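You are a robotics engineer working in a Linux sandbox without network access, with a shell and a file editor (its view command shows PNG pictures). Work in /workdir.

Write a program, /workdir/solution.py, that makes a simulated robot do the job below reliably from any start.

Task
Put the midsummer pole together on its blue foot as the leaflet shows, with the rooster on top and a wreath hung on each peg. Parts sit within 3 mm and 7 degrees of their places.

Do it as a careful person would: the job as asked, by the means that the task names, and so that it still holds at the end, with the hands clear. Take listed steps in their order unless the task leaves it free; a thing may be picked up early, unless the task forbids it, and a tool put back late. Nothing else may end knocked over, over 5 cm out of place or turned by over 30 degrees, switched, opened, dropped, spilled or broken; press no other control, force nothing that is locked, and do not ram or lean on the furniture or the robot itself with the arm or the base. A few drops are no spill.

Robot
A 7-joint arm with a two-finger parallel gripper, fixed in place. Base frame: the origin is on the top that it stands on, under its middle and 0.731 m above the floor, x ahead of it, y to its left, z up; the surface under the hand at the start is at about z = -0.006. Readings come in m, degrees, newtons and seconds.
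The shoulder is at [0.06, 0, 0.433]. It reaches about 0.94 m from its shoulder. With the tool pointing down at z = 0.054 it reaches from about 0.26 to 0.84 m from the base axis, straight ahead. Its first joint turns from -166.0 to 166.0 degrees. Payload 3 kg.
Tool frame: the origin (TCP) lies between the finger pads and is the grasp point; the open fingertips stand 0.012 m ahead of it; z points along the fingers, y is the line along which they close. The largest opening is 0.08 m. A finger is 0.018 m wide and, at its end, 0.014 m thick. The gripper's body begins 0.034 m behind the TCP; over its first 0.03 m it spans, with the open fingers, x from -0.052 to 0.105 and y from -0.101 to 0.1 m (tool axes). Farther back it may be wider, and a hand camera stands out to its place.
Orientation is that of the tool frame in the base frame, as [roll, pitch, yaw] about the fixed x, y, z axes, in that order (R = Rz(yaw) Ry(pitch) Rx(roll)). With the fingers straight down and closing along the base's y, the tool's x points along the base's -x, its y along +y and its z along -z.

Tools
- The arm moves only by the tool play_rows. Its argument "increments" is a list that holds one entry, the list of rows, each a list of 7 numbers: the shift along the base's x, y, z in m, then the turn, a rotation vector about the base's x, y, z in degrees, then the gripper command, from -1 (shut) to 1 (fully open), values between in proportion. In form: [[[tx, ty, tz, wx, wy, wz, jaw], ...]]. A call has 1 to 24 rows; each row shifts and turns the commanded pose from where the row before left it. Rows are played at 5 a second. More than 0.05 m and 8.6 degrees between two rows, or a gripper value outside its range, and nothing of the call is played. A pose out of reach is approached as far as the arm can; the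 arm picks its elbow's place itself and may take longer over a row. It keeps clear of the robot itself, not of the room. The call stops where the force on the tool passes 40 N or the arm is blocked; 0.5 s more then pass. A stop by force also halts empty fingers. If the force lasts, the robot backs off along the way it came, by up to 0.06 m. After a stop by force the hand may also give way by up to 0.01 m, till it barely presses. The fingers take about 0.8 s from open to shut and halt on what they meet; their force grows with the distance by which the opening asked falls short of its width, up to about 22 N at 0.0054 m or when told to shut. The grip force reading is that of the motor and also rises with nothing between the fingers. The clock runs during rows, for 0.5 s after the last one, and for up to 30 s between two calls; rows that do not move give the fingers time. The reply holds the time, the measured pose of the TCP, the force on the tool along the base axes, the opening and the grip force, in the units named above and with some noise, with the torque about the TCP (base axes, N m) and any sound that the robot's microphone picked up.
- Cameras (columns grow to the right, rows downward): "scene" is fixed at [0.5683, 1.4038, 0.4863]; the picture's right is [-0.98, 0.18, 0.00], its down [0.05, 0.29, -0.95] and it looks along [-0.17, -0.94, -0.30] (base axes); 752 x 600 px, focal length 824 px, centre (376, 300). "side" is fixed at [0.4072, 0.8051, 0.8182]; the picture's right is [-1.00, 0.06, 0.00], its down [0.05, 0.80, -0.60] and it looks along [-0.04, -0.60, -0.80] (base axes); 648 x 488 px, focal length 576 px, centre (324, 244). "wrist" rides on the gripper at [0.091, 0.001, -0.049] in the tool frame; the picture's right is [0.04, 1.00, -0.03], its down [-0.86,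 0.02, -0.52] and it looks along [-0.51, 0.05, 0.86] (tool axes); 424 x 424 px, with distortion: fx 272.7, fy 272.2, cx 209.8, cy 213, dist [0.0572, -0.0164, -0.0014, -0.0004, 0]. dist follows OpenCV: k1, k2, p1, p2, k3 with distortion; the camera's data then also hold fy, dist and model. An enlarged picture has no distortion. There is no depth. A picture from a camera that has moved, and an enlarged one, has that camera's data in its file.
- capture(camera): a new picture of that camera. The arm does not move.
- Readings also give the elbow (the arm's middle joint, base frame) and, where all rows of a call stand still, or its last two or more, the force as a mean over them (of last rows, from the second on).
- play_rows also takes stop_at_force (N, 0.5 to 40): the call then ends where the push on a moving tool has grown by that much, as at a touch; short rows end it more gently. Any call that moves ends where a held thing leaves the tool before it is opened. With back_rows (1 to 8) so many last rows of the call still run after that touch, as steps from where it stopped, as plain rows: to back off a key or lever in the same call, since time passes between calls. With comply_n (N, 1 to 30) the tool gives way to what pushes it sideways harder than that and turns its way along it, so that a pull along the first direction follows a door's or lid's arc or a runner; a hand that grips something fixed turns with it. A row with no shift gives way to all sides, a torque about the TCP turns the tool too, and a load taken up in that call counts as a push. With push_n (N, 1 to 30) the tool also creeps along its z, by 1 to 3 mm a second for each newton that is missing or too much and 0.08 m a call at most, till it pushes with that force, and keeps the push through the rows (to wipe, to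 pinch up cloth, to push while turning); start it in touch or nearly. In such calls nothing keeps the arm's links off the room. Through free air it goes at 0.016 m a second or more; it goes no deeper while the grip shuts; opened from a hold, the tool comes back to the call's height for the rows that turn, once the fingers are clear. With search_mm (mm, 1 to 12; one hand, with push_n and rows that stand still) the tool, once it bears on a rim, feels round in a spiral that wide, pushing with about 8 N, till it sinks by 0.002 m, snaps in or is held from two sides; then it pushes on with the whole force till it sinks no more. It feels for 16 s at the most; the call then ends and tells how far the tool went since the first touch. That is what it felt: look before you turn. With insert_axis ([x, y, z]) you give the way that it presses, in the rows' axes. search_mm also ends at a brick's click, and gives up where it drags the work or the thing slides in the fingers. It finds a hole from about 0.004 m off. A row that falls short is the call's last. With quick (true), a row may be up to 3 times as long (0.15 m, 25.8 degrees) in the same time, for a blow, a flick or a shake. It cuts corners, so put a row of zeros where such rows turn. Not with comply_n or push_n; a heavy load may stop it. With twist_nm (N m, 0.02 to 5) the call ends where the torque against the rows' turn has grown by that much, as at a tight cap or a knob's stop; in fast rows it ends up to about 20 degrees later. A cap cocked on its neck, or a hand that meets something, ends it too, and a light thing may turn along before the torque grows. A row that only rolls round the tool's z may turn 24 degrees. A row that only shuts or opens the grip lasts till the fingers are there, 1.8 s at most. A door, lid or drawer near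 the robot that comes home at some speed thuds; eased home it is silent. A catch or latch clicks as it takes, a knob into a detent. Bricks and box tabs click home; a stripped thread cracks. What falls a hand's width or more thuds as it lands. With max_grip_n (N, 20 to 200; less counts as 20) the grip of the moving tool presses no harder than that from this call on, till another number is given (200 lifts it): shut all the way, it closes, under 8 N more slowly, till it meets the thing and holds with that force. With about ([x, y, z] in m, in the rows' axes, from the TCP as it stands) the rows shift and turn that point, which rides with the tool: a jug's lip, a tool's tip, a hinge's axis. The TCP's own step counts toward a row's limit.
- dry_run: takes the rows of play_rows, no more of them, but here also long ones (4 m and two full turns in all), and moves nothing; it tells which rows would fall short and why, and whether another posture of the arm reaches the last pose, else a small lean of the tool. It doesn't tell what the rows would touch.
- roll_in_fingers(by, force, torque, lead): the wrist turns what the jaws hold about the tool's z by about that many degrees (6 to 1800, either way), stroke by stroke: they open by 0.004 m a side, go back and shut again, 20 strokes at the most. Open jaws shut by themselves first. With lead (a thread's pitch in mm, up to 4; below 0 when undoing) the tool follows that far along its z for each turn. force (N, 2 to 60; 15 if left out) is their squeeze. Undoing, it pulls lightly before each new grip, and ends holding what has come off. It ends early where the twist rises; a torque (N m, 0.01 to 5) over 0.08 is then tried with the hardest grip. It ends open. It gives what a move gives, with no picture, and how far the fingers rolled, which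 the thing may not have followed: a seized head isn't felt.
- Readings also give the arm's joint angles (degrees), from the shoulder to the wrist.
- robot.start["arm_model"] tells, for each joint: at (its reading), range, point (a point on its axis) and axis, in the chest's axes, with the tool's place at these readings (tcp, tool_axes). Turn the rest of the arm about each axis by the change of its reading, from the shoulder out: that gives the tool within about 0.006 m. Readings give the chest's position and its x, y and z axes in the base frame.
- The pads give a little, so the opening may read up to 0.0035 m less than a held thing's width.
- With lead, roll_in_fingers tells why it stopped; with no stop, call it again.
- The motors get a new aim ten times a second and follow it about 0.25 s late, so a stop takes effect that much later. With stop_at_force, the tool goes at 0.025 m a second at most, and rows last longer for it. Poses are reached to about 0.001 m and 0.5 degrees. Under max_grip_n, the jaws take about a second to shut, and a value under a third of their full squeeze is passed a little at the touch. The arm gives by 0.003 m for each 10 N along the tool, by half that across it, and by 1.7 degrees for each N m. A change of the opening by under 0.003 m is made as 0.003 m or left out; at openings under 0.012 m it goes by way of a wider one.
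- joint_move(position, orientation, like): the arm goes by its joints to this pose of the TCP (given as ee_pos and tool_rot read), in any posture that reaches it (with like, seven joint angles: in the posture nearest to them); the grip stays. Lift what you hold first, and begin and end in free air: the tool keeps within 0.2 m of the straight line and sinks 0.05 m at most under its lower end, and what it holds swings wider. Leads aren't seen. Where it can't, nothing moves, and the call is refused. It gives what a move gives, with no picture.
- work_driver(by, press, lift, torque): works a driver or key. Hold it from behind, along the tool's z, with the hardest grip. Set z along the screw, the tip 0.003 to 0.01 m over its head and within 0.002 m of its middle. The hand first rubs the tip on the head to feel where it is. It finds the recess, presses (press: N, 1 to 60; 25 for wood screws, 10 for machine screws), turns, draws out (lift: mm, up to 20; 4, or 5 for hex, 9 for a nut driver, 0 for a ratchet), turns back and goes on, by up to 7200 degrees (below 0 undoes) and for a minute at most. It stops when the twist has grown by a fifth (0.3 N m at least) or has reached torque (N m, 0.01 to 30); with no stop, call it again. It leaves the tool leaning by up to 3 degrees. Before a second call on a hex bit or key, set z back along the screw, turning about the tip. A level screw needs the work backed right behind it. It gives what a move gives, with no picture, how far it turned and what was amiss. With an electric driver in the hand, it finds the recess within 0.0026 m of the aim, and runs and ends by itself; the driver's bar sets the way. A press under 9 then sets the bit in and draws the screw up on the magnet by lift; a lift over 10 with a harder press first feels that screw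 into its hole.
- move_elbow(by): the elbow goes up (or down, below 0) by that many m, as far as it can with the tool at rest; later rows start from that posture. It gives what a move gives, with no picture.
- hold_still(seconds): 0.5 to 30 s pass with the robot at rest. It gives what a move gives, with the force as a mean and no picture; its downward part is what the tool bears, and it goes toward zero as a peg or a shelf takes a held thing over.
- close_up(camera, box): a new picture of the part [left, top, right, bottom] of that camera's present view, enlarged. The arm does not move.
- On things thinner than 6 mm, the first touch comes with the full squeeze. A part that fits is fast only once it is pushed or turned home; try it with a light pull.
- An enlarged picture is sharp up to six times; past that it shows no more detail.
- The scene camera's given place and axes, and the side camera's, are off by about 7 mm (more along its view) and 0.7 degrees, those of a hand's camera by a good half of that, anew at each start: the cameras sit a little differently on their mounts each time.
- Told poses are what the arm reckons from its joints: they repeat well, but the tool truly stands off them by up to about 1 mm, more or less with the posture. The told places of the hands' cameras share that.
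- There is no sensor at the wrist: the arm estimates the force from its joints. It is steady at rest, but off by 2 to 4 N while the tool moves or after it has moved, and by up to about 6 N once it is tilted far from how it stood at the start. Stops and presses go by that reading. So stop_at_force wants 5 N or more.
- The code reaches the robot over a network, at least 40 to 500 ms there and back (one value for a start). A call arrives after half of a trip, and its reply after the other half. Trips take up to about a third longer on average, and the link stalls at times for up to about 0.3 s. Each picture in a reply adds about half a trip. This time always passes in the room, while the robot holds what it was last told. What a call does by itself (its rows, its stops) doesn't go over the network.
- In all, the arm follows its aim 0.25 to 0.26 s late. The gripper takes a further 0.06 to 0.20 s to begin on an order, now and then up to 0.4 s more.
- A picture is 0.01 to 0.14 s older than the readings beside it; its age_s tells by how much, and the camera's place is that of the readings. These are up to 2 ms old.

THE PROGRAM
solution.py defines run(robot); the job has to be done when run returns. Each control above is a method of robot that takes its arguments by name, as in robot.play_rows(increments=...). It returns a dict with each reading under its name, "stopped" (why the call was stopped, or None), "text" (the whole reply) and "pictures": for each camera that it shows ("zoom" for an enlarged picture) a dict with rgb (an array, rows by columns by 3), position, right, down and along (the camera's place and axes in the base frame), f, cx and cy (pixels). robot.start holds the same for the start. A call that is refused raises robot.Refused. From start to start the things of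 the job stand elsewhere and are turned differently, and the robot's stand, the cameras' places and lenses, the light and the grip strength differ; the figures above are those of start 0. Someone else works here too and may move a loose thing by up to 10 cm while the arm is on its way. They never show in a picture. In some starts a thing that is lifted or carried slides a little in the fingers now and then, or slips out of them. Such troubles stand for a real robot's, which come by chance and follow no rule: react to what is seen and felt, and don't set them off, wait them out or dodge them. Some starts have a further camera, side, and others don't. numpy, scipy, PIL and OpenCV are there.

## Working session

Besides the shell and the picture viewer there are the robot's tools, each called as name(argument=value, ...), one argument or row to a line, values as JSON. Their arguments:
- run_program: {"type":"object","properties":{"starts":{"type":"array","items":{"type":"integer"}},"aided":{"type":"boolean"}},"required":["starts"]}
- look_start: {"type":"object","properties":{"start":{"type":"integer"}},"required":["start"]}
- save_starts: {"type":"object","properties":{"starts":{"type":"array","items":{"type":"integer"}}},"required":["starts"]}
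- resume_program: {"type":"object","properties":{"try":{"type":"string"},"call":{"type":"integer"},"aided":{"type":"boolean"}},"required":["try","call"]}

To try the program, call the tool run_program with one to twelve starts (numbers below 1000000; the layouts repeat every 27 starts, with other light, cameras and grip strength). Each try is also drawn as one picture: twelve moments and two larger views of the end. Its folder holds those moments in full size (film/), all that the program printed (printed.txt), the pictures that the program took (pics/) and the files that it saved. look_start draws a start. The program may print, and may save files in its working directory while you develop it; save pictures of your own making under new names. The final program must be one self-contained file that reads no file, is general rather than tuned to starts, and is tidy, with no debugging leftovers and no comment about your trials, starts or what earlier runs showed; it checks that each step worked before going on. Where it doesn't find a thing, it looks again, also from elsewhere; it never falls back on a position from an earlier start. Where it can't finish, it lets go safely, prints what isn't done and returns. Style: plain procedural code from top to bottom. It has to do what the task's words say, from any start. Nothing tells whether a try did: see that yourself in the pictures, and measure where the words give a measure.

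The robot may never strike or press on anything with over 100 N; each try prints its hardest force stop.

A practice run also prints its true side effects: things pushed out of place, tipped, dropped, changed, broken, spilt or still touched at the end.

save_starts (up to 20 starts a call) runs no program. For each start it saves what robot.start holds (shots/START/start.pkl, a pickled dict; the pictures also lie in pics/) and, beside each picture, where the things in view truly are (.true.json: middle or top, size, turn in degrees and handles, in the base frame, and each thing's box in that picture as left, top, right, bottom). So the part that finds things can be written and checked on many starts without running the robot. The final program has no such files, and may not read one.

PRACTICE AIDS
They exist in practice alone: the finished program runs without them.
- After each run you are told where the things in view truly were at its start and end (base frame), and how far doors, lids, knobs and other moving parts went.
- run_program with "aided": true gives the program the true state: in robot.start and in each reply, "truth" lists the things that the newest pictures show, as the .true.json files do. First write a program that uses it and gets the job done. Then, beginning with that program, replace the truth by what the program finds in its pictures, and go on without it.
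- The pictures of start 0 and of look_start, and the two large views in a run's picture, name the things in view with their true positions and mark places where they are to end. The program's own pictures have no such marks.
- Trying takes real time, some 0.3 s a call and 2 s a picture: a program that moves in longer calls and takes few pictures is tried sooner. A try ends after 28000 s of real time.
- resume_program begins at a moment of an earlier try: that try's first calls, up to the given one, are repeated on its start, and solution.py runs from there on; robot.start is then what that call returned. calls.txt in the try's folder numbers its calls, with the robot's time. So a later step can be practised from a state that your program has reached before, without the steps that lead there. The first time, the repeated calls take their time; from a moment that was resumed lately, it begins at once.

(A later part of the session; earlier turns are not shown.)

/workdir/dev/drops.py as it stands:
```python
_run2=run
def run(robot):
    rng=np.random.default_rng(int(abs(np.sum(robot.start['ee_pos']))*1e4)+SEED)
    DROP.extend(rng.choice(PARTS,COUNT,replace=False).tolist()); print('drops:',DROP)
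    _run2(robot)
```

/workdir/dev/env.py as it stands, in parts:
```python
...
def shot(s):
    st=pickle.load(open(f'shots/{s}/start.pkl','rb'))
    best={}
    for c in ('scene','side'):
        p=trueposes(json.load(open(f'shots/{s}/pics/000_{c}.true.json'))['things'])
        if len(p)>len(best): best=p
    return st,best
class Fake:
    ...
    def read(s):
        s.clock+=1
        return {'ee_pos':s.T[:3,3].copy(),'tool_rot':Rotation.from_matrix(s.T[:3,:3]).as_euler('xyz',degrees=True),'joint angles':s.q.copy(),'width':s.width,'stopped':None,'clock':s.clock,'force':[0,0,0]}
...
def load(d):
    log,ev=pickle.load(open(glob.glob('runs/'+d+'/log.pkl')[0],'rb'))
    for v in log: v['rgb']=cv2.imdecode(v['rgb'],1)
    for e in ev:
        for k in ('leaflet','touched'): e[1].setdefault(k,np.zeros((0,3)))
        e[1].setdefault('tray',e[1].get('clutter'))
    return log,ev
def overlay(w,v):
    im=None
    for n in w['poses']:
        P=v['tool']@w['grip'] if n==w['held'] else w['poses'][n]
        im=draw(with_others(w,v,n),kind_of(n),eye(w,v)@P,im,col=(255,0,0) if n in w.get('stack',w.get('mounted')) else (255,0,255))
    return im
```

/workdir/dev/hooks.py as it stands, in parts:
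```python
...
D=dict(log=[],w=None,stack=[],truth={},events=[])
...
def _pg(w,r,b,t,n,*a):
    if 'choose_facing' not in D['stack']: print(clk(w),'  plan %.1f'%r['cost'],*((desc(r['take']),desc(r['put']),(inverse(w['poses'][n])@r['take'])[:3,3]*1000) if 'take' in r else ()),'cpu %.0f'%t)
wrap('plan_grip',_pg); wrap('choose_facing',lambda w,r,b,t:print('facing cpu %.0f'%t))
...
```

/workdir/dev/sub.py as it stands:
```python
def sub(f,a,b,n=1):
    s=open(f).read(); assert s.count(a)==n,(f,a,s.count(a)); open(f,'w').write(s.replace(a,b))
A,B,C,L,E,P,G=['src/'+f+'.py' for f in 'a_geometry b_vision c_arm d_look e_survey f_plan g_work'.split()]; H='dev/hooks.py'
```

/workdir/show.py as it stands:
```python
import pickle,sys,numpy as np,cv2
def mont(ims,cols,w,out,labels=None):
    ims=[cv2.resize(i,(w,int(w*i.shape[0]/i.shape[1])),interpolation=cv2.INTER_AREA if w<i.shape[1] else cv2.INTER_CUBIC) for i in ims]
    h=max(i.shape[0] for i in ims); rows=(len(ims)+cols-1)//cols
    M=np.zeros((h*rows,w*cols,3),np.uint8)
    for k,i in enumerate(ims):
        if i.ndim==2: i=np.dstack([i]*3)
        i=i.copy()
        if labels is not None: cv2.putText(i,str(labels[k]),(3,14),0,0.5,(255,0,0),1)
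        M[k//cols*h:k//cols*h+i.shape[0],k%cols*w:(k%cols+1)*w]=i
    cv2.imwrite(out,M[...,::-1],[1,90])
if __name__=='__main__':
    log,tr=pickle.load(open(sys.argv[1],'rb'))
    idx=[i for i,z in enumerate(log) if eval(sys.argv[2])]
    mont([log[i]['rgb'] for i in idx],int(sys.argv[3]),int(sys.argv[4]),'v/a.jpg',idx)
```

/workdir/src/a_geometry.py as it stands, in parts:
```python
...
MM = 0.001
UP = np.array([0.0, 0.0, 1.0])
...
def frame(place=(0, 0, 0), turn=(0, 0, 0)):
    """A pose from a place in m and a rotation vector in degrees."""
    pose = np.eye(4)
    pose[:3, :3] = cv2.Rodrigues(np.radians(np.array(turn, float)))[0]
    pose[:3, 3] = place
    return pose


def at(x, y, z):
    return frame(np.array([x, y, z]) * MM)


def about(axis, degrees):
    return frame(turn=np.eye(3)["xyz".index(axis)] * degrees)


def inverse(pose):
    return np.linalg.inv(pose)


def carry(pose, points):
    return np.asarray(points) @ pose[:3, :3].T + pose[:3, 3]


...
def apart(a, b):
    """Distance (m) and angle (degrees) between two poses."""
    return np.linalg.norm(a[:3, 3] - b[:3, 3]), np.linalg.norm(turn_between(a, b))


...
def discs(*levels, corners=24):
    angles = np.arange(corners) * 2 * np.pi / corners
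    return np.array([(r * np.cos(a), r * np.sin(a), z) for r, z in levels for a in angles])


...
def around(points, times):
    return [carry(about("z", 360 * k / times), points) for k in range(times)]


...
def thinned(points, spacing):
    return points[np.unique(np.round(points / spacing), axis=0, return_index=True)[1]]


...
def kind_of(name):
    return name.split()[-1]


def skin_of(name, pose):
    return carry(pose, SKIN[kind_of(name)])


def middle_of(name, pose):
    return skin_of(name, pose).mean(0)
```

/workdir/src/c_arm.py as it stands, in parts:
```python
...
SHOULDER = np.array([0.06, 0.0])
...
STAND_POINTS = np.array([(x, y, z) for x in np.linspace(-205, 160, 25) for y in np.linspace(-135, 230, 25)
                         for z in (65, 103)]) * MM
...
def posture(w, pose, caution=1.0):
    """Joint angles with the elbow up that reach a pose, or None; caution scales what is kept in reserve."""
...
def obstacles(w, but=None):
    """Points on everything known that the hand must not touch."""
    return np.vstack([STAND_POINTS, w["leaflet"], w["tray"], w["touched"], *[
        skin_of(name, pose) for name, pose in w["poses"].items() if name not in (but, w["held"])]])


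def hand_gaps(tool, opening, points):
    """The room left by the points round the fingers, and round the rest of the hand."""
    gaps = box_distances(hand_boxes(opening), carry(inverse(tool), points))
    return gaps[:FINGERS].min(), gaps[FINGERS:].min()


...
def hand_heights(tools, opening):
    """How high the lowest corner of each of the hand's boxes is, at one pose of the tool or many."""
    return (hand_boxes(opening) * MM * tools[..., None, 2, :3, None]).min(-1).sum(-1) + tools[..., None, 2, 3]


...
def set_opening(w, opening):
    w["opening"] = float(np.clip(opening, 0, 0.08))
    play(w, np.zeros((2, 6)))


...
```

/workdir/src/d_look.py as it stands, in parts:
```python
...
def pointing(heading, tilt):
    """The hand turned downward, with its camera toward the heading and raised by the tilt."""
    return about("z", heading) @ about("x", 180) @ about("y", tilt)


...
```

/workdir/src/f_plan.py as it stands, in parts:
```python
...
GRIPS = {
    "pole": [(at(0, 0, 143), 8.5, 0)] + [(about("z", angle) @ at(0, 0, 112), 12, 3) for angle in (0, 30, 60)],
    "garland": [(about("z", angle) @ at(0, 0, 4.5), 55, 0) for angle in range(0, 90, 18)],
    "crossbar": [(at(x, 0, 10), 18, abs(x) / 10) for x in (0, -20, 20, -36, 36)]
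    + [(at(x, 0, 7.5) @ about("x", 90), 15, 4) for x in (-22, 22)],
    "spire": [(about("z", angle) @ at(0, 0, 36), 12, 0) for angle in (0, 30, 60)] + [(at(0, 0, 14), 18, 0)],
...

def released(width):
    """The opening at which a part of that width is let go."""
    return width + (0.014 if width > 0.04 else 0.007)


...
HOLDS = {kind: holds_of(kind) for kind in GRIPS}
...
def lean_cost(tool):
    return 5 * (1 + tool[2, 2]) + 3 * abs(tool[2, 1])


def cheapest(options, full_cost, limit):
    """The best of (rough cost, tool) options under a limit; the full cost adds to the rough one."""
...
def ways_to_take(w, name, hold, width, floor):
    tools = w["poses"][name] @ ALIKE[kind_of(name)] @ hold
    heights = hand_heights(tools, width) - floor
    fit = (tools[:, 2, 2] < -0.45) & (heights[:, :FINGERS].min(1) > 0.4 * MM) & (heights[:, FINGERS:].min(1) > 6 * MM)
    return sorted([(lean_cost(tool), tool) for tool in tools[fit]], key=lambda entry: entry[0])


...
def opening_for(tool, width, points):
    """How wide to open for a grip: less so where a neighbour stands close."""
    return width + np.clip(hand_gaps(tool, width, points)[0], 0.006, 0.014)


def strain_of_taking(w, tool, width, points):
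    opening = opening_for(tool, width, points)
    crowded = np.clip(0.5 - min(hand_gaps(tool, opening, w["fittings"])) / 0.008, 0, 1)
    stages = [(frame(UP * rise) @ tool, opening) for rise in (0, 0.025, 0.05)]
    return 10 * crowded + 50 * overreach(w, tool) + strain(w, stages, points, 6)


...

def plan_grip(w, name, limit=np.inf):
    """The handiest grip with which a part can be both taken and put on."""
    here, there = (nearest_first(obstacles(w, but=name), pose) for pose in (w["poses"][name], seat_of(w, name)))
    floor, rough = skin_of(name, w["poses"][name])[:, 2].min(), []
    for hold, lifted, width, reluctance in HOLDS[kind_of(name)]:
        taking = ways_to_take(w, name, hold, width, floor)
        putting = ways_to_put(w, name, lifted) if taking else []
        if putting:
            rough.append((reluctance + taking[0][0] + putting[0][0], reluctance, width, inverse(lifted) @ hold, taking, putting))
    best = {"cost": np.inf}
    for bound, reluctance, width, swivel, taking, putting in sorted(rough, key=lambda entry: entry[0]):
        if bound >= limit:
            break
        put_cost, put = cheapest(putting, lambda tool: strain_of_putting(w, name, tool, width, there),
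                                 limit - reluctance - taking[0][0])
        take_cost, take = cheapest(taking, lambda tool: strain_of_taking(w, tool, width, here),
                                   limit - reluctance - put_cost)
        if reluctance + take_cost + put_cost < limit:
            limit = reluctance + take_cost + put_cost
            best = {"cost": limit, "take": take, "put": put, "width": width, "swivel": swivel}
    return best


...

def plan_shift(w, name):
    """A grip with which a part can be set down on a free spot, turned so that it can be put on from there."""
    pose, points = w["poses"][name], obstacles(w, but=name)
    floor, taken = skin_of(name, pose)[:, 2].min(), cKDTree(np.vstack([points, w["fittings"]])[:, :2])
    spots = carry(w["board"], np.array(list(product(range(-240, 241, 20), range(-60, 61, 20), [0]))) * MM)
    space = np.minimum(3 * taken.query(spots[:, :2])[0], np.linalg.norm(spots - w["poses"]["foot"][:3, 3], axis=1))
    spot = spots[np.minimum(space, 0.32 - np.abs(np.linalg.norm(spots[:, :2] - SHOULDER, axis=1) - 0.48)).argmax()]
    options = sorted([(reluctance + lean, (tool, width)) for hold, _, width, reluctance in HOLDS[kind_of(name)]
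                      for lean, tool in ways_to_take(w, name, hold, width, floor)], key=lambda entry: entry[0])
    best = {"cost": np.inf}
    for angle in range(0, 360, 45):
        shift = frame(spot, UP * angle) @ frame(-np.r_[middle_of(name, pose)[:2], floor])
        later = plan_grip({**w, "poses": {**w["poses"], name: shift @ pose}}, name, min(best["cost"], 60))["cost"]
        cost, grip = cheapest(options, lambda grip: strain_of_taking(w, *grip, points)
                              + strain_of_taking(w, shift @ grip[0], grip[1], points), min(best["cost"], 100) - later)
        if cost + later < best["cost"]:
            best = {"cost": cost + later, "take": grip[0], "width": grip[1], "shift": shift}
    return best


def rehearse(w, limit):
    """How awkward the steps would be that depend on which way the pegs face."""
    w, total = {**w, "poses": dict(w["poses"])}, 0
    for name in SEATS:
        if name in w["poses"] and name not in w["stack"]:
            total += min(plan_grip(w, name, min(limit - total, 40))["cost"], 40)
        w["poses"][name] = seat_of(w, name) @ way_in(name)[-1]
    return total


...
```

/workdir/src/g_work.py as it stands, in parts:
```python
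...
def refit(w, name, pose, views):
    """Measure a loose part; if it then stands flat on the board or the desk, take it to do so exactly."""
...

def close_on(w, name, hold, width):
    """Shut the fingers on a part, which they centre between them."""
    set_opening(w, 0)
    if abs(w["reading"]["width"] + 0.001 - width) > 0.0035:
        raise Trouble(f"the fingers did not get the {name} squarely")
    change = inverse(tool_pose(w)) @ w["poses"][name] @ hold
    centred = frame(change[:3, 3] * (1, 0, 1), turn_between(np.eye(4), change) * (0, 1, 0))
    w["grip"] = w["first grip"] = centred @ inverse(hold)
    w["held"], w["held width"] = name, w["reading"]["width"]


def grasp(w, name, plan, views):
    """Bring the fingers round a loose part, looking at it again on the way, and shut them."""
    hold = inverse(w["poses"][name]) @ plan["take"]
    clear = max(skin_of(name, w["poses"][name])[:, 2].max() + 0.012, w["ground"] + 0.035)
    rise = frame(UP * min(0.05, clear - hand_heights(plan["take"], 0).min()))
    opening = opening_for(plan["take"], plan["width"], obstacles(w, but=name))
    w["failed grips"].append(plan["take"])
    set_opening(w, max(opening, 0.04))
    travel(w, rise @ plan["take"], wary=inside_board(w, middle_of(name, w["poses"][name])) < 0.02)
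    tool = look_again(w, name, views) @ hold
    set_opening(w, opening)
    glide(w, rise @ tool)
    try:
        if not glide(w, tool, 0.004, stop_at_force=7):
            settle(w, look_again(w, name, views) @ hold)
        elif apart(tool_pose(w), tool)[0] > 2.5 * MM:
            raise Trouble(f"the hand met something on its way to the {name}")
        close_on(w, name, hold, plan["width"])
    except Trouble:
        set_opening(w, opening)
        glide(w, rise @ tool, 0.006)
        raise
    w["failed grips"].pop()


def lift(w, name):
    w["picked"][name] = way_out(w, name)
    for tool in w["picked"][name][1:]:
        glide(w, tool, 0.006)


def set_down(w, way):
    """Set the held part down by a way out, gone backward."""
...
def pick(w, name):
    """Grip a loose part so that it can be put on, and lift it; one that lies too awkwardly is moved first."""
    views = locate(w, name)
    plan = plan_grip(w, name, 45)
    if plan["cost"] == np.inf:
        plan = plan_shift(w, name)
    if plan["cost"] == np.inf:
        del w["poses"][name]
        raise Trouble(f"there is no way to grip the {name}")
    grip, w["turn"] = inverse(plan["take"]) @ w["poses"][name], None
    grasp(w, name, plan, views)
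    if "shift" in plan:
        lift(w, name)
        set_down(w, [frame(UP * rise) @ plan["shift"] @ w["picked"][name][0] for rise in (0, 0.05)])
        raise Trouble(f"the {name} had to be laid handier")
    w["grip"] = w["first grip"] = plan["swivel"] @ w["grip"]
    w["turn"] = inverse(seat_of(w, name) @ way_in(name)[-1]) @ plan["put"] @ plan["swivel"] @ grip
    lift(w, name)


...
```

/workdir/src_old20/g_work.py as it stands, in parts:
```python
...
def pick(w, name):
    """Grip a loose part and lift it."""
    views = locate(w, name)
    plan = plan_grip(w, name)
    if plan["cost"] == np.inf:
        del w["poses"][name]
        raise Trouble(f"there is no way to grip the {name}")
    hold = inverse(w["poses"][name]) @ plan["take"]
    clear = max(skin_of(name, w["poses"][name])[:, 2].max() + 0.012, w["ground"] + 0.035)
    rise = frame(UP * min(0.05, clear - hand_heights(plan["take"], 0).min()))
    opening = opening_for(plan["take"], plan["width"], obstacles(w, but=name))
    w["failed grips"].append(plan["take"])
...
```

run_program(
  starts=[21,0,3,5,9,11],
  aided=true,
)

```text
start 21: the program ran to its end; ended at 1126 s after 831 calls; force stops 0; side effects: none; picture: runs/022_start21/film.png
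truly, at the start (base frame, m): pole foot middle [0.441, -0.295, 0.021], turned 130.0 degrees; leafy pole middle [0.349, -0.105, 0.083], turned -142.0 degrees; spoked garland middle [0.352, 0.004, 0.006], turned -163.0 degrees; leafy crossbar middle [0.25, -0.144, 0.009], turned 139.0 degrees; pole spire middle [0.697, -0.403, 0.027], turned 78.0 degrees; gilt rooster middle [0.498, -0.38, 0.022], turned 148.0 degrees; flower wreath middle [0.46, -0.414, 0.027], turned 128.0 degrees; flower wreath middle [0.506, -0.513, 0.027], turned 115.0 degrees; disc player play key middle [0.575, 0.166, 0.035], slid to -0.0 (shut 0.0, open 0.002); folded glasses middle [0.539, 0.29, 0.057], turned -22.0 degrees; disc player middle [0.57, 0.264, 0.014], turned -50.0 degrees; disc player lid middle [0.542, 0.293, 0.03], turned to -0.0 degrees (shut 0.0, open 75.0); tall troll figure middle [0.782, 0.333, 0.224], turned -4.0 degrees; midsummer pole leaflet middle [0.717, -0.102, 0.128], turned -49.0 degrees; mobile phone middle [0.764, 0.12, 0.0], turned 34.0 degrees; radio aerial middle [0.523, 0.462, 0.235], turned to -0.0 degrees (shut 0.0, open 115.0)
truly, at the end (base frame, m): pole foot middle [0.441, -0.295, 0.021], turned 130.0 degrees; leafy pole middle [0.442, -0.294, 0.095], turned 130.0 degrees; spoked garland middle [0.442, -0.295, 0.095], turned -51.0 degrees; leafy crossbar middle [0.45, -0.288, 0.151], turned 130.0 degrees; pole spire middle [0.442, -0.294, 0.19], turned -140.0 degrees; gilt rooster middle [0.443, -0.294, 0.229], turned 130.0 degrees; flower wreath middle [0.416, -0.233, 0.136], turned 128.0 degrees; flower wreath middle [0.498, -0.332, 0.135], turned -51.0 degrees; midsummer pole board middle [0.407, -0.267, 0.008], turned -52.0 degrees
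truly, parts that move: disc player play key slides from 0 (shut) to 2 (open) mm: -0 at the start, -0 to -0 on the way, -0 at the end; disc player lid turns from 0 (shut) to 75 (open) degrees: -0 at the start, -0 to -0 on the way, -0 at the end; radio aerial turns from 0 (shut) to 115 (open) degrees: -0 at the start, -0 to -0 on the way, -0 at the end
drops: ['garland', 'pole', 'first wreath']
DROP pole
Trying again: the pole slipped out of the fingers.
DROP garland
Trying again: the garland slipped out of the fingers.
DROP first wreath
     SOUND 681.8 thud
Trying again: the first wreath slipped out of the fingers.
     SOUND 870.6 thud
Trying again: the second wreath slipped out of the fingers.
Trying again: the hand met something on its way to the second wreath.
Trying again: the second wreath has been moved.
Trying again: the fingers did not get the second wreath squarely.
The midsummer pole is put together.

start 0: the program ran to its end; ended at 1473 s after 862 calls; force stops 0; side effects: none; picture: runs/022_start0/film.png
truly, at the start (base frame, m): pole foot middle [0.419, 0.272, 0.02], turned -117.0 degrees; leafy pole middle [0.516, 0.367, 0.081], turned -114.0 degrees; spoked garland middle [0.624, 0.449, 0.007], turned -147.0 degrees; leafy crossbar middle [0.47, 0.448, 0.007], turned 66.0 degrees; pole spire middle [0.277, 0.053, 0.031], turned -40.0 degrees; gilt rooster middle [0.327, 0.131, 0.021], turned 17.0 degrees; flower wreath middle [0.297, 0.167, 0.026], turned 46.0 degrees; flower wreath middle [0.222, 0.106, 0.026], turned 54.0 degrees; midsummer pole leaflet middle [0.623, 0.013, 0.126], turned -122.0 degrees; midsummer pole board middle [0.404, 0.27, 0.007], turned -126.0 degrees; stack of papers middle [0.413, -0.32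, 0.241], turned -130.0 degrees; blue folder middle [0.411, -0.321, 0.255], turned -129.0 degrees; black folder middle [0.415, -0.319, 0.228], turned -130.0 degrees; disc player play key middle [0.857, 0.184, 0.034], slid to -0.0 (shut 0.0, open 0.002); stack of papers middle [0.414, -0.319, 0.215], turned -131.0 degrees
truly, at the end (base frame, m): pole foot middle [0.419, 0.272, 0.02], turned -117.0 degrees; leafy pole middle [0.42, 0.272, 0.093], turned 63.0 degrees; spoked garland middle [0.419, 0.272, 0.094], turned -117.0 degrees; leafy crossbar middle [0.429, 0.266, 0.149], turned 63.0 degrees; pole spire middle [0.42, 0.272, 0.188], turned 153.0 degrees; gilt rooster middle [0.334, 0.172, 0.021], turned 10.0 degrees; flower wreath middle [0.297, 0.167, 0.026], turned 46.0 degrees; flower wreath middle [0.222, 0.106, 0.026], turned 54.0 degrees; midsummer pole board middle [0.404, 0.27, 0.007], turned -126.0 degrees
truly, parts that move: disc player play key slides from 0 (shut) to 2 (open) mm: -0 at the start, -0 to -0 on the way, -0 at the end; disc player lid turns from 0 (shut) to 75 (open) degrees: -0 at the start, -0 to -0 on the way, -0 at the end
drops: ['pole', 'first wreath', 'rooster']
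DROP pole
Trying again: the pole slipped out of the fingers.
DROP rooster
     SOUND 612.3 thud
Trying again: the rooster slipped out of the fingers.
Trying again: there is no way to grip the rooster.
Trying again: there is no way to grip the rooster.
Trying again: there is no way to grip the rooster.
Trying again: there is no way to grip the rooster.
Trying again: there is no way to grip the rooster.
Trying again: there is no way to grip the rooster.
Trying again: there is no way to grip the rooster.
Trying again: there is no way to grip the rooster.
Trying again: there is no way to grip the rooster.
Trying again: there is no way to grip the rooster.
Trying again: there is no way to grip the rooster.
Trying again: there is no way to grip the rooster.
Not done: the rooster, the first wreath, the second wreath.

start 3: the program ran to its end; ended at 1166 s after 781 calls; force stops 0; side effects: none; picture: runs/022_start3/film.png
truly, at the start (base frame, m): pole foot middle [0.082, -0.399, 0.018], turned 103.0 degrees; leafy pole middle [0.179, -0.297, 0.079], turned 169.0 degrees; spoked garland middle [0.225, -0.209, 0.005], turned -120.0 degrees; leafy crossbar middle [0.063, -0.26, 0.005], turned 92.0 degrees; pole spire middle [0.159, -0.738, 0.029], turned -6.0 degrees; gilt rooster middle [0.089, -0.671, 0.019], turned -135.0 degrees; flower wreath middle [0.048, -0.601, 0.024], turned 87.0 degrees; flower wreath middle [0.043, -0.693, 0.024], turned -94.0 degrees; disc player play key middle [0.516, -0.24, 0.032], slid to -0.0 (shut 0.0, open 0.002); midsummer pole leaflet middle [0.448, -0.518, 0.124], turned -96.0 degrees; folded glasses middle [0.571, -0.123, 0.053], turned -63.0 degrees; disc player middle [0.577, -0.163, 0.011], turned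 -91.0 degrees; disc player lid middle [0.575, -0.122, 0.027], turned to -0.0 degrees (shut 0.0, open 75.0); pocket diary middle [0.342, -0.035, 0.0], turned -125.0 degrees; mobile phone middle [0.629, -0.394, -0.004], turned -3.0 degrees; tall troll figure middle [0.773, -0.23, 0.22], turned -126.0 degrees
truly, at the end (base frame, m): pole foot middle [0.082, -0.399, 0.018], turned 103.0 degrees; leafy pole middle [0.082, -0.399, 0.091], turned 13.0 degrees; spoked garland middle [0.082, -0.4, 0.092], turned -167.0 degrees; leafy crossbar middle [0.071, -0.401, 0.147], turned -77.0 degrees; pole spire middle [0.082, -0.399, 0.186], turned 103.0 degrees; gilt rooster middle [0.082, -0.398, 0.226], turned -76.0 degrees; flower wreath middle [0.05, -0.34, 0.132], turned -79.0 degrees; flower wreath middle [0.078, -0.466, 0.132], turned -77.0 degrees; midsummer pole board middle [0.105, -0.456, 0.005], turned -93.0 degrees
truly, parts that move: disc player play key slides from 0 (shut) to 2 (open) mm: -0 at the start, -0 to -0 on the way, -0 at the end; disc player lid turns from 0 (shut) to 75 (open) degrees: -0 at the start, -0 to -0 on the way, -0 at the end; radio aerial tip slides from 0 (shut) to 170 (open) mm: 0 at the start, 0 to 0 on the way, 0 at the end; radio tuning dial turns from 0 (shut) to 280 (open) degrees: 35 at the start, 35 to 35 on the way, 35 at the end
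drops: ['rooster', 'spire', 'first wreath']
Trying again: the crossbar slipped out of the fingers.
DROP spire
Trying again: the spire slipped out of the fingers.
Trying again: the spire slipped out of the fingers.
DROP rooster
Trying again: the rooster slipped out of the fingers.
DROP first wreath
Trying again: the first wreath slipped out of the fingers.
The midsummer pole is put together.

start 5: the program ran to its end; ended at 1207 s after 669 calls; force stops 0; side effects: none; picture: runs/022_start5/film.png
truly, at the start (base frame, m): pole foot middle [0.454, 0.129, 0.018], turned -75.0 degrees; leafy pole middle [0.28, 0.194, 0.079], turned -178.0 degrees; spoked garland middle [0.332, 0.195, 0.005], turned -30.0 degrees; leafy crossbar middle [0.235, 0.062, 0.005], turned 10.0 degrees; pole spire middle [0.685, 0.25, 0.029], turned 116.0 degrees; gilt rooster middle [0.602, 0.248, 0.019], turned 72.0 degrees; flower wreath middle [0.572, 0.1, 0.024], turned -178.0 degrees; flower wreath middle [0.664, 0.103, 0.024], turned -178.0 degrees; midsummer pole board middle [0.422, 0.144, 0.005], turned 2.0 degrees
truly, at the end (base frame, m): pole foot middle [0.454, 0.129, 0.018], turned -75.0 degrees; leafy pole middle [0.454, 0.129, 0.091], turned -164.0 degrees; spoked garland middle [0.454, 0.129, 0.092], turned -74.0 degrees; leafy crossbar middle [0.457, 0.118, 0.147], turned 16.0 degrees; pole spire middle [0.606, 0.18, 0.007], turned 141.0 degrees; gilt rooster middle [0.602, 0.248, 0.019], turned 72.0 degrees; flower wreath middle [0.572, 0.1, 0.025], turned -178.0 degrees; flower wreath middle [0.664, 0.103, 0.025], turned -178.0 degrees
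truly, parts that move: disc player play key slides from 0 (shut) to 2 (open) mm: -0 at the start, -0 to -0 on the way, -0 at the end; disc player lid turns from 0 (shut) to 75 (open) degrees: -0 at the start, -0 to -0 on the way, -0 at the end
drops: ['rooster', 'spire', 'garland']
Trying again: the hand met something on its way to the garland.
Trying again: the hand met something on its way to the garland.
DROP garland
Trying again: the garland slipped out of the fingers.
DROP spire
     SOUND 597.4 thud
Trying again: the spire slipped out of the fingers.
Trying again: there is no way to grip the spire.
Trying again: there is no way to grip the spire.
Trying again: there is no way to grip the spire.
Trying again: there is no way to grip the spire.
Trying again: there is no way to grip the spire.
Trying again: there is no way to grip the spire.
Trying again: there is no way to grip the spire.
Trying again: there is no way to grip the spire.
Trying again: there is no way to grip the spire.
Trying again: there is no way to grip the spire.
Not done: the spire, the rooster, the first wreath, the second wreath.

start 9: the program ran to its end; ended at 707 s after 527 calls; force stops 0; side effects: none; picture: runs/022_start9/film.png
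truly, at the start (base frame, m): pole foot middle [0.42, 0.273, 0.017], turned 116.0 degrees; leafy pole middle [0.576, 0.33, 0.078], turned 48.0 degrees; spoked garland middle [0.699, 0.385, 0.002], turned -150.0 degrees; leafy crossbar middle [0.506, 0.426, 0.004], turned 35.0 degrees; pole spire middle [0.312, 0.007, 0.028], turned 160.0 degrees; gilt rooster middle [0.27, 0.025, 0.018], turned 84.0 degrees; flower wreath middle [0.308, 0.173, 0.023], turned 49.0 degrees; flower wreath middle [0.241, 0.095, 0.023], turned 47.0 degrees; midsummer pole board middle [0.421, 0.25, 0.004], turned -132.0 degrees
truly, at the end (base frame, m): pole foot middle [0.42, 0.273, 0.017], turned 116.0 degrees; leafy pole middle [0.501, 0.385, 0.005], turned -34.0 degrees; spoked garland middle [0.699, 0.385, 0.002], turned -150.0 degrees; leafy crossbar middle [0.507, 0.427, 0.004], turned 36.0 degrees; pole spire middle [0.312, 0.007, 0.028], turned 160.0 degrees; gilt rooster middle [0.27, 0.025, 0.018], turned 84.0 degrees; flower wreath middle [0.308, 0.173, 0.023], turned 49.0 degrees; flower wreath middle [0.241, 0.095, 0.023], turned 47.0 degrees
truly, parts that move: disc player play key slides from 0 (shut) to 2 (open) mm: -0 at the start, -0 to -0 on the way, -0 at the end
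drops: ['pole', 'spire', 'rooster']
DROP pole
     SOUND 114.8 thud
Trying again: the pole slipped out of the fingers.
Trying again: there is no way to grip the pole.
Trying again: there is no way to grip the pole.
Trying again: there is no way to grip the pole.
Trying again: there is no way to grip the pole.
Trying again: there is no way to grip the pole.
Trying again: there is no way to grip the pole.
Trying again: there is no way to grip the pole.
Trying again: there is no way to grip the pole.
Trying again: there is no way to grip the pole.
Trying again: there is no way to grip the pole.
Trying again: there is no way to grip the pole.
Trying again: there is no way to grip the pole.
Trying again: there is no way to grip the pole.
Not done: the pole, the garland, the crossbar, the spire, the rooster, the first wreath, the second wreath.

start 11: the program ran to its end; ended at 1430 s after 731 calls; force stops 0; side effects: none; picture: runs/022_start11/film.png
truly, at the start (base frame, m): pole foot middle [0.388, 0.153, 0.018], turned 18.0 degrees; leafy pole middle [0.258, 0.224, 0.08], turned -95.0 degrees; spoked garland middle [0.488, 0.238, 0.005], turned -82.0 degrees; leafy crossbar middle [0.207, 0.132, 0.006], turned 170.0 degrees; pole spire middle [0.606, 0.247, 0.03], turned -131.0 degrees; gilt rooster middle [0.629, 0.167, 0.019], turned -73.0 degrees; flower wreath middle [0.558, 0.098, 0.024], turned 163.0 degrees; flower wreath middle [0.64, 0.124, 0.024], turned -179.0 degrees; midsummer pole board middle [0.399, 0.171, 0.005], turned 1.0 degrees
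truly, at the end (base frame, m): pole foot middle [0.388, 0.152, 0.018], turned 18.0 degrees; leafy pole middle [0.388, 0.153, 0.092], turned 107.0 degrees; spoked garland middle [0.388, 0.153, 0.092], turned -162.0 degrees; leafy crossbar middle [0.284, 0.069, 0.018], turned 161.0 degrees; pole spire middle [0.606, 0.247, 0.03], turned -131.0 degrees; gilt rooster middle [0.629, 0.167, 0.019], turned -73.0 degrees; flower wreath middle [0.558, 0.098, 0.024], turned 163.0 degrees; flower wreath middle [0.64, 0.124, 0.024], turned -179.0 degrees; midsummer pole board middle [0.399, 0.171, 0.005], turned 1.0 degrees
truly, parts that move: disc player play key slides from 0 (shut) to 2 (open) mm: -0 at the start, -0 to -0 on the way, -0 at the end
drops: ['first wreath', 'crossbar', 'pole']
DROP pole
Trying again: the pole slipped out of the fingers.
DROP crossbar
Trying again: the crossbar slipped out of the fingers.
Trying again: there is no way to grip the crossbar.
Trying again: there is no way to grip the crossbar.
Trying again: there is no way to grip the crossbar.
Trying again: there is no way to grip the crossbar.
Trying again: there is no way to grip the crossbar.
Trying again: there is no way to grip the crossbar.
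Trying again: there is no way to grip the crossbar.
Trying again: there is no way to grip the crossbar.
Trying again: there is no way to grip the crossbar.
Trying again: there is no way to grip the crossbar.
Trying again: there is no way to grip the crossbar.
Trying again: there is no way to grip the crossbar.
Not done: the crossbar, the spire, the rooster, the first wreath, the second wreath.
```

```bash
cd /workdir; for s in 0 5 9 11; do echo "== $s"; grep -B4 -m1 "no way to grip" runs/022_start$s/out.txt | cut -c1-170 | tail -4; done; echo; grep -B3 -A1 "met something" runs/022_start5/out.txt | cut -c1-170; cat > dev/t13.py <<'EOF'
exec(open('dev/env.py').read())
ims=[]
for s,n in ((0,'rooster'),(5,'spire'),(9,'pole'),(11,'crossbar')):
    log,ev=load('022_start%d'%s)
    fn,w,a,tr=[e for e in ev if e[0]=='refit'][-1]
    vs=[log[i] for i in a[2]]; w['poses'][n]=refit(w,n,a[1],vs)[0]
    ims.append(np.vstack([cv2.resize(overlay(w,v),(400,400)) for v in vs]))
cv2.imwrite('v/a.jpg',np.hstack(ims)[...,::-1])
EOF
python3 - < dev/t13.py
```

```text
== 0
[673]   plan 0.9 h51 t15 h206 t15 [ 1.04  0.   27.86] cpu 0
[673]   plan 4.5 h95 t0 h207 t0 [-12.  -0.  35.] cpu 1
[673]   shift inf  cpu 12
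Trying again: there is no way to grip the rooster.
== 5
[646]   plan 11.8 h113 t1 h87 t90 [-0.  4. 36.] cpu 1
[646]   plan 10.9 h160 t1 h87 t90 [-0.  4. 36.] cpu 1
[646]   shift inf  cpu 13
Trying again: there is no way to grip the spire.
== 9
[154]   plan 8.0 h112 t15 h18 t-75 [ -4.11   7.11 114.2 ] cpu 0
[154]   plan 8.0 h155 t15 h18 t-75 [ -4.11   7.11 114.2 ] cpu 0
[154]   shift inf  cpu 5
Trying again: there is no way to grip the pole.
== 11
[559]   plan inf cpu 0
[559]   plan 21.9 h276 t-15 h68 t-117 [24.2  -8.21  7.5 ] cpu 0
[559]   shift inf  cpu 1
Trying again: there is no way to grip the crossbar.

[189] locate garland [-0.3 -0.9  0. ] [-0.  -0.  -0.7] [0.7  0.67] up 1.00 low 0.1 cpu 3
[189]   plan 14.4 h42 t45 h194 t45 [-2.35 -0.76 15.46] cpu 1
     stop 214.8 stopped in row 7 [0.6, 3.7, 6.9] 
Trying again: the hand met something on its way to the garland.
[236] locate garland [-0.6 -0.8  0.1] [ 0.   0.  -0.5] [0.74 0.69] up 1.00 low 0.2 cpu 3
[236]   plan 18.3 h239 t45 h33 t45 [ 1.45 -2.   15.46] cpu 1
     stop 250.4 stopped in row 6 [-0.8, 2.8, 3.9] 
Trying again: the hand met something on its way to the garland.
[261] locate garland [-0.7 -0.6 -0.1] [ 0.   0.  -0.4] [0.69 0.73] up 1.00 low 0.0 cpu 2
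```

View /workdir/v/a.jpg

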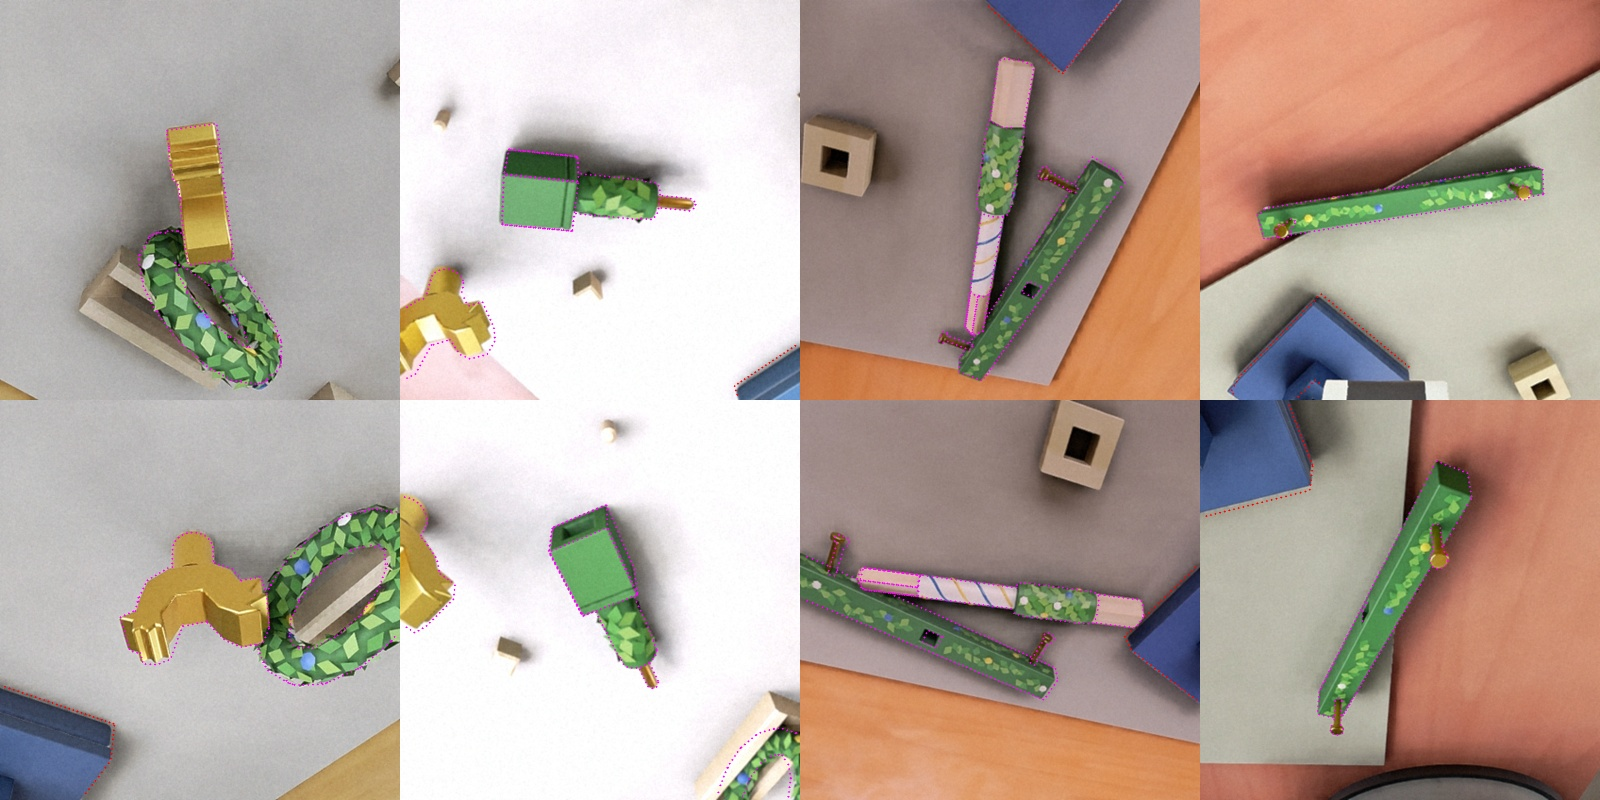

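```bash
cd /workdir && cat > dev/t19.py <<'EOF'
exec(open('dev/env.py').read())
from collections import Counter
def why(w,n,tool,width):
    pts=obstacles(w,but=n); op=opening_for(tool,width,pts)
    groups={'stand':STAND_POINTS,'leaflet':w['leaflet'],'tray':w['tray'],**{m:skin_of(m,p) for m,p in w['poses'].items() if m!=n}}
    for rise in (0,.025,.05):
        T=frame(UP*rise)@tool
        for g,P in groups.items():
            f,b=hand_gaps(T,op,P)
            if f<0.0008: return 'finger '+g
            if b<0.003: return 'body '+g
    if posture(w,tool) is None: return 'reach'
    c=strain_of_taking(w,tool,width,pts)
    return 'ok' if c<np.inf else 'other'
for s,n in ((0,'rooster'),(5,'spire'),(9,'pole'),(11,'crossbar')):
    log,ev=load('022_start%d'%s)
    fn,w,a,tr=[e for e in ev if e[0]=='refit'][-1]
    vs=[log[i] for i in a[2]]; w['poses'][n]=refit(w,n,a[1],vs)[0]; w['robot']=Fake(shot(s)[0])
    floor=skin_of(n,w['poses'][n])[:,2].min()
    print(n,'floor %.1f'%(1000*(floor-w['ground'])),'dist foot %.0f'%(1000*apart(w['poses'][n],w['poses']['foot'])[0]),Counter(why(w,n,t,wd) for h,_,wd,r in HOLDS[n] for c,t in ways_to_take(w,n,h,wd,floor)))
    print('   ',{m:round(p[2,2],1) for m,p in w['poses'].items()})
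EOF
python3 - < dev/t19.py
```

```text
rooster floor 0.0 dist foot 130 Counter({'body pole': 46, 'body crossbar': 44, 'finger first wreath': 17, 'body stand': 8, 'reach': 5, 'body first wreath': 1, 'body foot': 1})
    {'foot': np.float64(1.0), 'pole': np.float64(1.0), 'garland': np.float64(1.0), 'crossbar': np.float64(1.0), 'spire': np.float64(1.0), 'first wreath': np.float64(0.0), 'second wreath': np.float64(0.0), 'rooster': np.float64(1.0)}
spire floor -1.2 dist foot 188 Counter({'body crossbar': 32, 'finger rooster': 14, 'body rooster': 6, 'reach': 6, 'body pole': 6, 'body first wreath': 4, 'ok': 4, 'body garland': 4})
    {'foot': np.float64(1.0), 'pole': np.float64(1.0), 'garland': np.float64(1.0), 'crossbar': np.float64(1.0), 'first wreath': np.float64(0.0), 'second wreath': np.float64(0.0), 'spire': np.float64(0.0), 'rooster': np.float64(1.0)}
pole floor -0.1 dist foot 58 Counter({'finger crossbar': 38})
    {'foot': np.float64(1.0), 'crossbar': np.float64(1.0), 'spire': np.float64(1.0), 'first wreath': np.float64(0.0), 'second wreath': np.float64(0.0), 'pole': np.float64(-0.0), 'garland': np.float64(1.0), 'rooster': np.float64(1.0)}
crossbar floor -0.2 dist foot 140 Counter({'reach': 8, 'body stand': 6, 'body pole': 6, 'body garland': 3, 'other': 2, 'body foot': 1})
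    {'foot': np.float64(1.0), 'pole': np.float64(1.0), 'garland': np.float64(1.0), 'spire': np.float64(1.0), 'first wreath': np.float64(0.0), 'second wreath': np.float64(0.0), 'crossbar': np.float64(-0.0), 'rooster': np.float64(1.0)}
```

```bash
cd /workdir && python3 - <<'EOF'
exec(open('dev/sub.py').read())
s=open(P).read(); a=s.index('def plan_shift'); b=s.index('def rehearse')
s=s[:a]+'''def pinches(name, pose):
    """Rough grips that would lift a part, however it may turn between the pads, and their costs."""
    points, places = skin_of(name, pose), np.unique([place[:3, 3] for place, _, _ in GRIPS[kind_of(name)]], axis=0)
    places = np.vstack(around(places, 6)) if kind_of(name) == "wreath" else places
    for place, heading, tilt, roll in product(carry(pose, thinned(places, 0.008)), range(0, 360, 15), (0, -25, 25, 50), (0, -20, 20)):
        tool = frame(place) @ pointing(heading, tilt) @ about("x", roll) @ at(0, 0, -4)
        local = carry(inverse(tool), points)
        between = local[(np.abs(local[:, 0]) < 0.011) & (local[:, 2] < 0.014) & (np.abs(local[:, 1]) < 0.032), 1]
        if len(between) and np.ptp(between) < 0.06:
            tool = tool @ frame((0, (between.min() + between.max()) / 2, 0))
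            rise = max(0, points[:, 2].min() + MM - hand_heights(tool, np.ptp(between) + 0.014).min())
            if rise < 6 * MM:
                yield lean_cost(tool) + 400 * np.ptp(between), frame(UP * rise) @ tool, np.ptp(between)


def free_spots(w, points):
    """The roomiest place within easy reach on each half of the board."""
    taken = cKDTree(np.vstack([points, w["fittings"]])[:, :2])
    for side in (-1, 1):
        spots = carry(w["board"], np.array(list(product(range(60, 241, 20), range(-70, 71, 20), [0]))) * side * MM)
        yield spots[np.min([4 * taken.query(spots[:, :2])[0], np.linalg.norm(spots - w["poses"]["foot"][:3, 3], axis=1),
                            0.38 - np.abs(np.linalg.norm(spots[:, :2] - SHOULDER, axis=1) - 0.5)], axis=0).argmax()]


def plan_shift(w, name):
    """A pinch with which a part can be set down on a free spot, turned so that it can be put on from there."""
    pose, points = w["poses"][name], thinned(obstacles(w, but=name), 4 * MM)
    base = np.r_[middle_of(name, pose)[:2], skin_of(name, pose)[:, 2].min()]
    options = sorted([(cost + strain_of_taking(w, tool, width, points), (tool, width))
                      for cost, tool, width in pinches(name, pose)], key=lambda entry: entry[0])[:40]
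    best = {"cost": np.inf}
    for spot, angle in product(free_spots(w, points), range(0, 360, 30)):
        shift = frame(spot, UP * angle) @ frame(-base)
        cost, grip = cheapest(options, lambda grip: strain_of_taking(w, shift @ grip[0], grip[1], points), best["cost"])
        if cost < best["cost"]:
            cost += plan_grip({**w, "poses": {**w["poses"], name: shift @ pose}}, name, min(best["cost"] - cost, AWKWARD))["cost"]
            if cost < best["cost"]:
                best = {"cost": cost, "take": grip[0], "width": grip[1], "shift": shift}
    return best


'''+s[b:]
open(P,'w').write(s)
sub(P,'''

def released(width):''','''AWKWARD = 45  # the highest cost of a grip that is still tried


def released(width):''')
sub(P,'def plan_grip(w, name, limit=np.inf):','def plan_grip(w, name, limit=AWKWARD):')
sub(P,'min(limit - total, 40))["cost"], 40)','min(limit - total, AWKWARD))["cost"], 2 * AWKWARD)')
sub(G,'plan_grip(w, name, 45)','plan_grip(w, name)')
sub(P,'''[(about("z", angle) @ at(0, 0, 112), 12, 3) for angle in (0, 30, 60)],''','''[(about("z", angle) @ at(0, 0, z), width, 4) for angle in (0, 30, 60)
                                        for z, width in ((112, 12), (88, 12), (60, 18))],''')
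sub(P,'''15, 4) for x in (-22, 22)],''','''15, 4) for x in (-45, -22, 22, 45)],''')
sub(G,'''def close_on(w, name, hold, width):
    """Shut the fingers on a part, which they centre between them."""
    set_opening(w, 0)
    if abs(w["reading"]["width"] + 0.001 - width) > 0.0035:
''','''def close_on(w, name, hold, width, rough=False):
    """Shut the fingers on a part, which they centre between them."""
    set_opening(w, 0)
    if not (0.004 if rough else width - 0.0045) < w["reading"]["width"] < width + 0.0025:
''')
sub(G,'close_on(w, name, hold, plan["width"])','close_on(w, name, hold, plan["width"], rough="shift" in plan)')
sub(G,'''def lift(w, name):
''','''def lift(w, name):
    """Lift the gripped part, and mark the holder that it leaves on the board."""
    if name not in ("garland", "crossbar", *w["picked"]):
        points = thinned(skin_of(name, w["poses"][name]), 5 * MM)
        points = points[points[:, 2] < w["ground"] + 0.02]
        w["fittings"] = np.vstack([w["fittings"], *[points + step for step in discs((0.008, 0), corners=6)]])
''')
sub(H,"if 'choose_facing' not in D['stack']:","if 'choose_facing' not in D['stack'] and 'plan_shift:'+n not in D['stack']:")
EOF
cat >> dev/t19.py <<'EOF'
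    t=time.process_time(); g=plan_grip(w,n)['cost']; p=plan_shift(w,n)
    print('   grip',g,'shift',p['cost'],p.get('width'),'take' in p and (inverse(w['poses'][n])@p['take'])[:3,3]*1000,'cpu %.0f'%(time.process_time()-t),Counter(why(w,n,t,wd) for c,t,wd in pinches(n,w['poses'][n])))
EOF
sed -i "/round(p\[2,2\],1)/d" dev/t19.py; python3 - < dev/t19.py
```

```text
rooster floor 0.0 dist foot 130 Counter({'body pole': 46, 'body crossbar': 44, 'finger first wreath': 17, 'body stand': 8, 'reach': 5, 'body first wreath': 1, 'body foot': 1})
   grip inf shift 11.832058563302432 0.02110070313868273 [-12.77   2.35  34.63] cpu 3 Counter({'body crossbar': 300, 'finger first wreath': 175, 'body pole': 154, 'body foot': 128, 'body garland': 102, 'body stand': 54, 'body first wreath': 26, 'reach': 11, 'ok': 6, 'body second wreath': 4})
spire floor -1.2 dist foot 188 Counter({'body crossbar': 32, 'finger rooster': 14, 'body rooster': 6, 'reach': 6, 'body pole': 6, 'body first wreath': 4, 'ok': 4, 'body garland': 4})
   grip inf shift 35.305905455711944 0.019279512390715903 [-5.98  1.49 34.16] cpu 11 Counter({'body crossbar': 87, 'body first wreath': 35, 'body pole': 13, 'body rooster': 13, 'body garland': 9, 'body tray': 8, 'body second wreath': 8, 'finger rooster': 7, 'body foot': 5, 'reach': 4, 'ok': 3})
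pole floor -0.1 dist foot 58 Counter({'finger crossbar': 62, 'ok': 28, 'body foot': 8, 'reach': 8})
   grip 9.211435881014253 shift 14.274347072226352 0.013428503037274775 [-2.09  3.41 87.98] cpu 7 Counter({'finger crossbar': 217, 'ok': 33, 'body foot': 20, 'reach': 8, 'body crossbar': 3, 'finger foot': 1})
crossbar floor -0.2 dist foot 140 Counter({'body stand': 18, 'body pole': 17, 'reach': 12, 'body garland': 6, 'body foot': 5, 'other': 2})
   grip inf shift 43.60206067155384 0.02309866374438556 [44.99 -4.    7.48] cpu 4 Counter({'body stand': 194, 'reach': 102, 'body pole': 73, 'body garland': 68, 'body foot': 53, 'ok': 44, 'other': 4})
```

```bash
cd /workdir && grep -A16 "second wreath slipped" runs/022_start21/out.txt | cut -c1-150; grep -h "locate" runs/022*/out.txt | grep -v "up 1.00 low 0.[0-3]\|up 1.00 low -0" | cut -d' ' -f3- | sed 's/\[.*\] \[\(0\.[0-9]* *0\.[0-9 ]*\)\]/\1/' | sort | uniq | awk '{k=$1$2; if (c[$1]++<7) print}' | head -40; cat src/*.py dev/hooks.py dev/drops.py > solution.py; echo "SEED=0;COUNT=3;PARTS=list(SEATS)[:6]" >> solution.py
```

```text
Trying again: the second wreath slipped out of the fingers.
[900] recognise True cpu 0 foo[-0.6  0.8  1.1] pol[-1.3  0.8  0.6] gar[-0.9  0.7  0.7] cro[-0.6  0.8  0.6] spi[-0.7  0.1  0.2] roo[-0.8  0.6  1. ] fir
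[915] locate second wreath [-0.1  0.7  0.8] [0.7 0.7 1. ] [0.7  0.74] up -0.02 low -6.0 cpu 1
[915]   plan 18.8 h259 t-15 h161 t-14 [-30.35   7.62  -0.  ] cpu 9
     stop 935.2 stopped in row 1 [-1.2, -1.4, 0.7] 
Trying again: the hand met something on its way to the second wreath.
[944] locate second wreath [-0.2  0.4  1.6] [0.6 0.3 1. ] [0.74 0.76] up 0.01 low -5.2 cpu 1
[944]   plan 23.4 h239 t14 h161 t-14 [24.33 16.36  2.05] cpu 9
Trying again: the second wreath has been moved.
[999] recognise True cpu 0 foo[-0.6  0.8  1.1] pol[-1.3  0.8  0.6] gar[-0.9  0.7  0.7] cro[-0.6  0.8  0.6] spi[-0.7  0.1  0.2] roo[-0.8  0.6  1. ] fir
[1012] locate second wreath [-0.1 -0.4  1.6] [-0.7  1.9  0.5] [0.56 0.77] up -0.01 low -5.2 cpu 1
[1012]   plan 29.8 h85 t41 h161 t-14 [ 8.33 29.67 -2.82] cpu 9
Trying again: the fingers did not get the second wreath squarely.
[1050] locate second wreath [-0.6  0.8  1.5] [0.6 0.7 1.2] [0.76 0.7 ] up -0.02 low -6.3 cpu 1
[1050]   plan 13.8 h168 t-14 h71 t-15 [-1.97  7.36 -8.25] cpu 8
[1078]   picked, width 53.0 [-0.  -0.3  0.9] [ 1.4 -0.7  0.5]
[1091]   e84 grip [ 0.5 0.4 -0.8] [-0.7 1.3 -1.6] 1 [0.73 0.69]  st[ 0.1 -0.2 0.  0.3 -0.2 -0.3 0.2 0.4 1.9 0.6][0.84 0.79] at [ 0.4 -39.5  6.7]
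crossbar 0.69 0.77 up -0.01 low -0.2 cpu 1
crossbar 0.69 0.77 up 0.01 low -0.0 cpu 1
crossbar 0.69 0.78 up -0.01 low -0.1 cpu 1
crossbar 0.69 0.78 up -0.01 low 0.1 cpu 1
crossbar 0.69 0.78 up 0.01 low -0.2 cpu 1
crossbar 0.69 0.79 up -0.01 low -0.5 cpu 1
crossbar 0.7  0.77 up 0.01 low 0.1 cpu 1
first wreath 0.68 0.75 up 0.01 low 0.3 cpu 2
first wreath 0.71 0.63 up 0.01 low -0.6 cpu 1
first wreath 0.75 0.71 up -0.01 low -0.3 cpu 1
first wreath 0.79 0.68 up -0.01 low -0.1 cpu 1
garland 0.66 0.72 up 0.99 low -5.5 cpu 3
pole 0.77 0.87 up -0.15 low -0.4 cpu 2
pole 0.8  0.81 up -0.00 low -0.3 cpu 2
pole 0.81 0.81 up -0.01 low -0.1 cpu 2
pole 0.81 0.82 up -0.00 low -0.3 cpu 2
pole 0.81 0.82 up -0.00 low -0.3 cpu 3
pole 0.82 0.81 up -0.00 low -0.1 cpu 2
pole 0.82 0.82 up -0.00 low -0.2 cpu 2
rooster 0.54 0.66 up -0.01 low -0.3 cpu 1
second wreath 0.56 0.77 up -0.01 low -5.2 cpu 1
second wreath 0.7  0.74 up -0.02 low -6.0 cpu 1
second wreath 0.71 0.69 up 0.97 low 2.2 cpu 1
second wreath 0.74 0.76 up 0.01 low -5.2 cpu 1
second wreath 0.76 0.7  up -0.02 low -6.3 cpu 1
spire 0.76 0.77 up -0.00 low 0.0 cpu 3
spire 0.76 0.79 up -0.00 low 0.1 cpu 3
spire 0.76 0.86 up 1.00 low -5.9 cpu 2
spire 0.79 0.84 up 0.02 low -1.2 cpu 2
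spire 0.79 0.84 up 0.02 low -1.4 cpu 2
spire 0.8  0.84 up 0.02 low -1.2 cpu 2
spire 0.8  0.84 up 0.02 low -1.4 cpu 2
```

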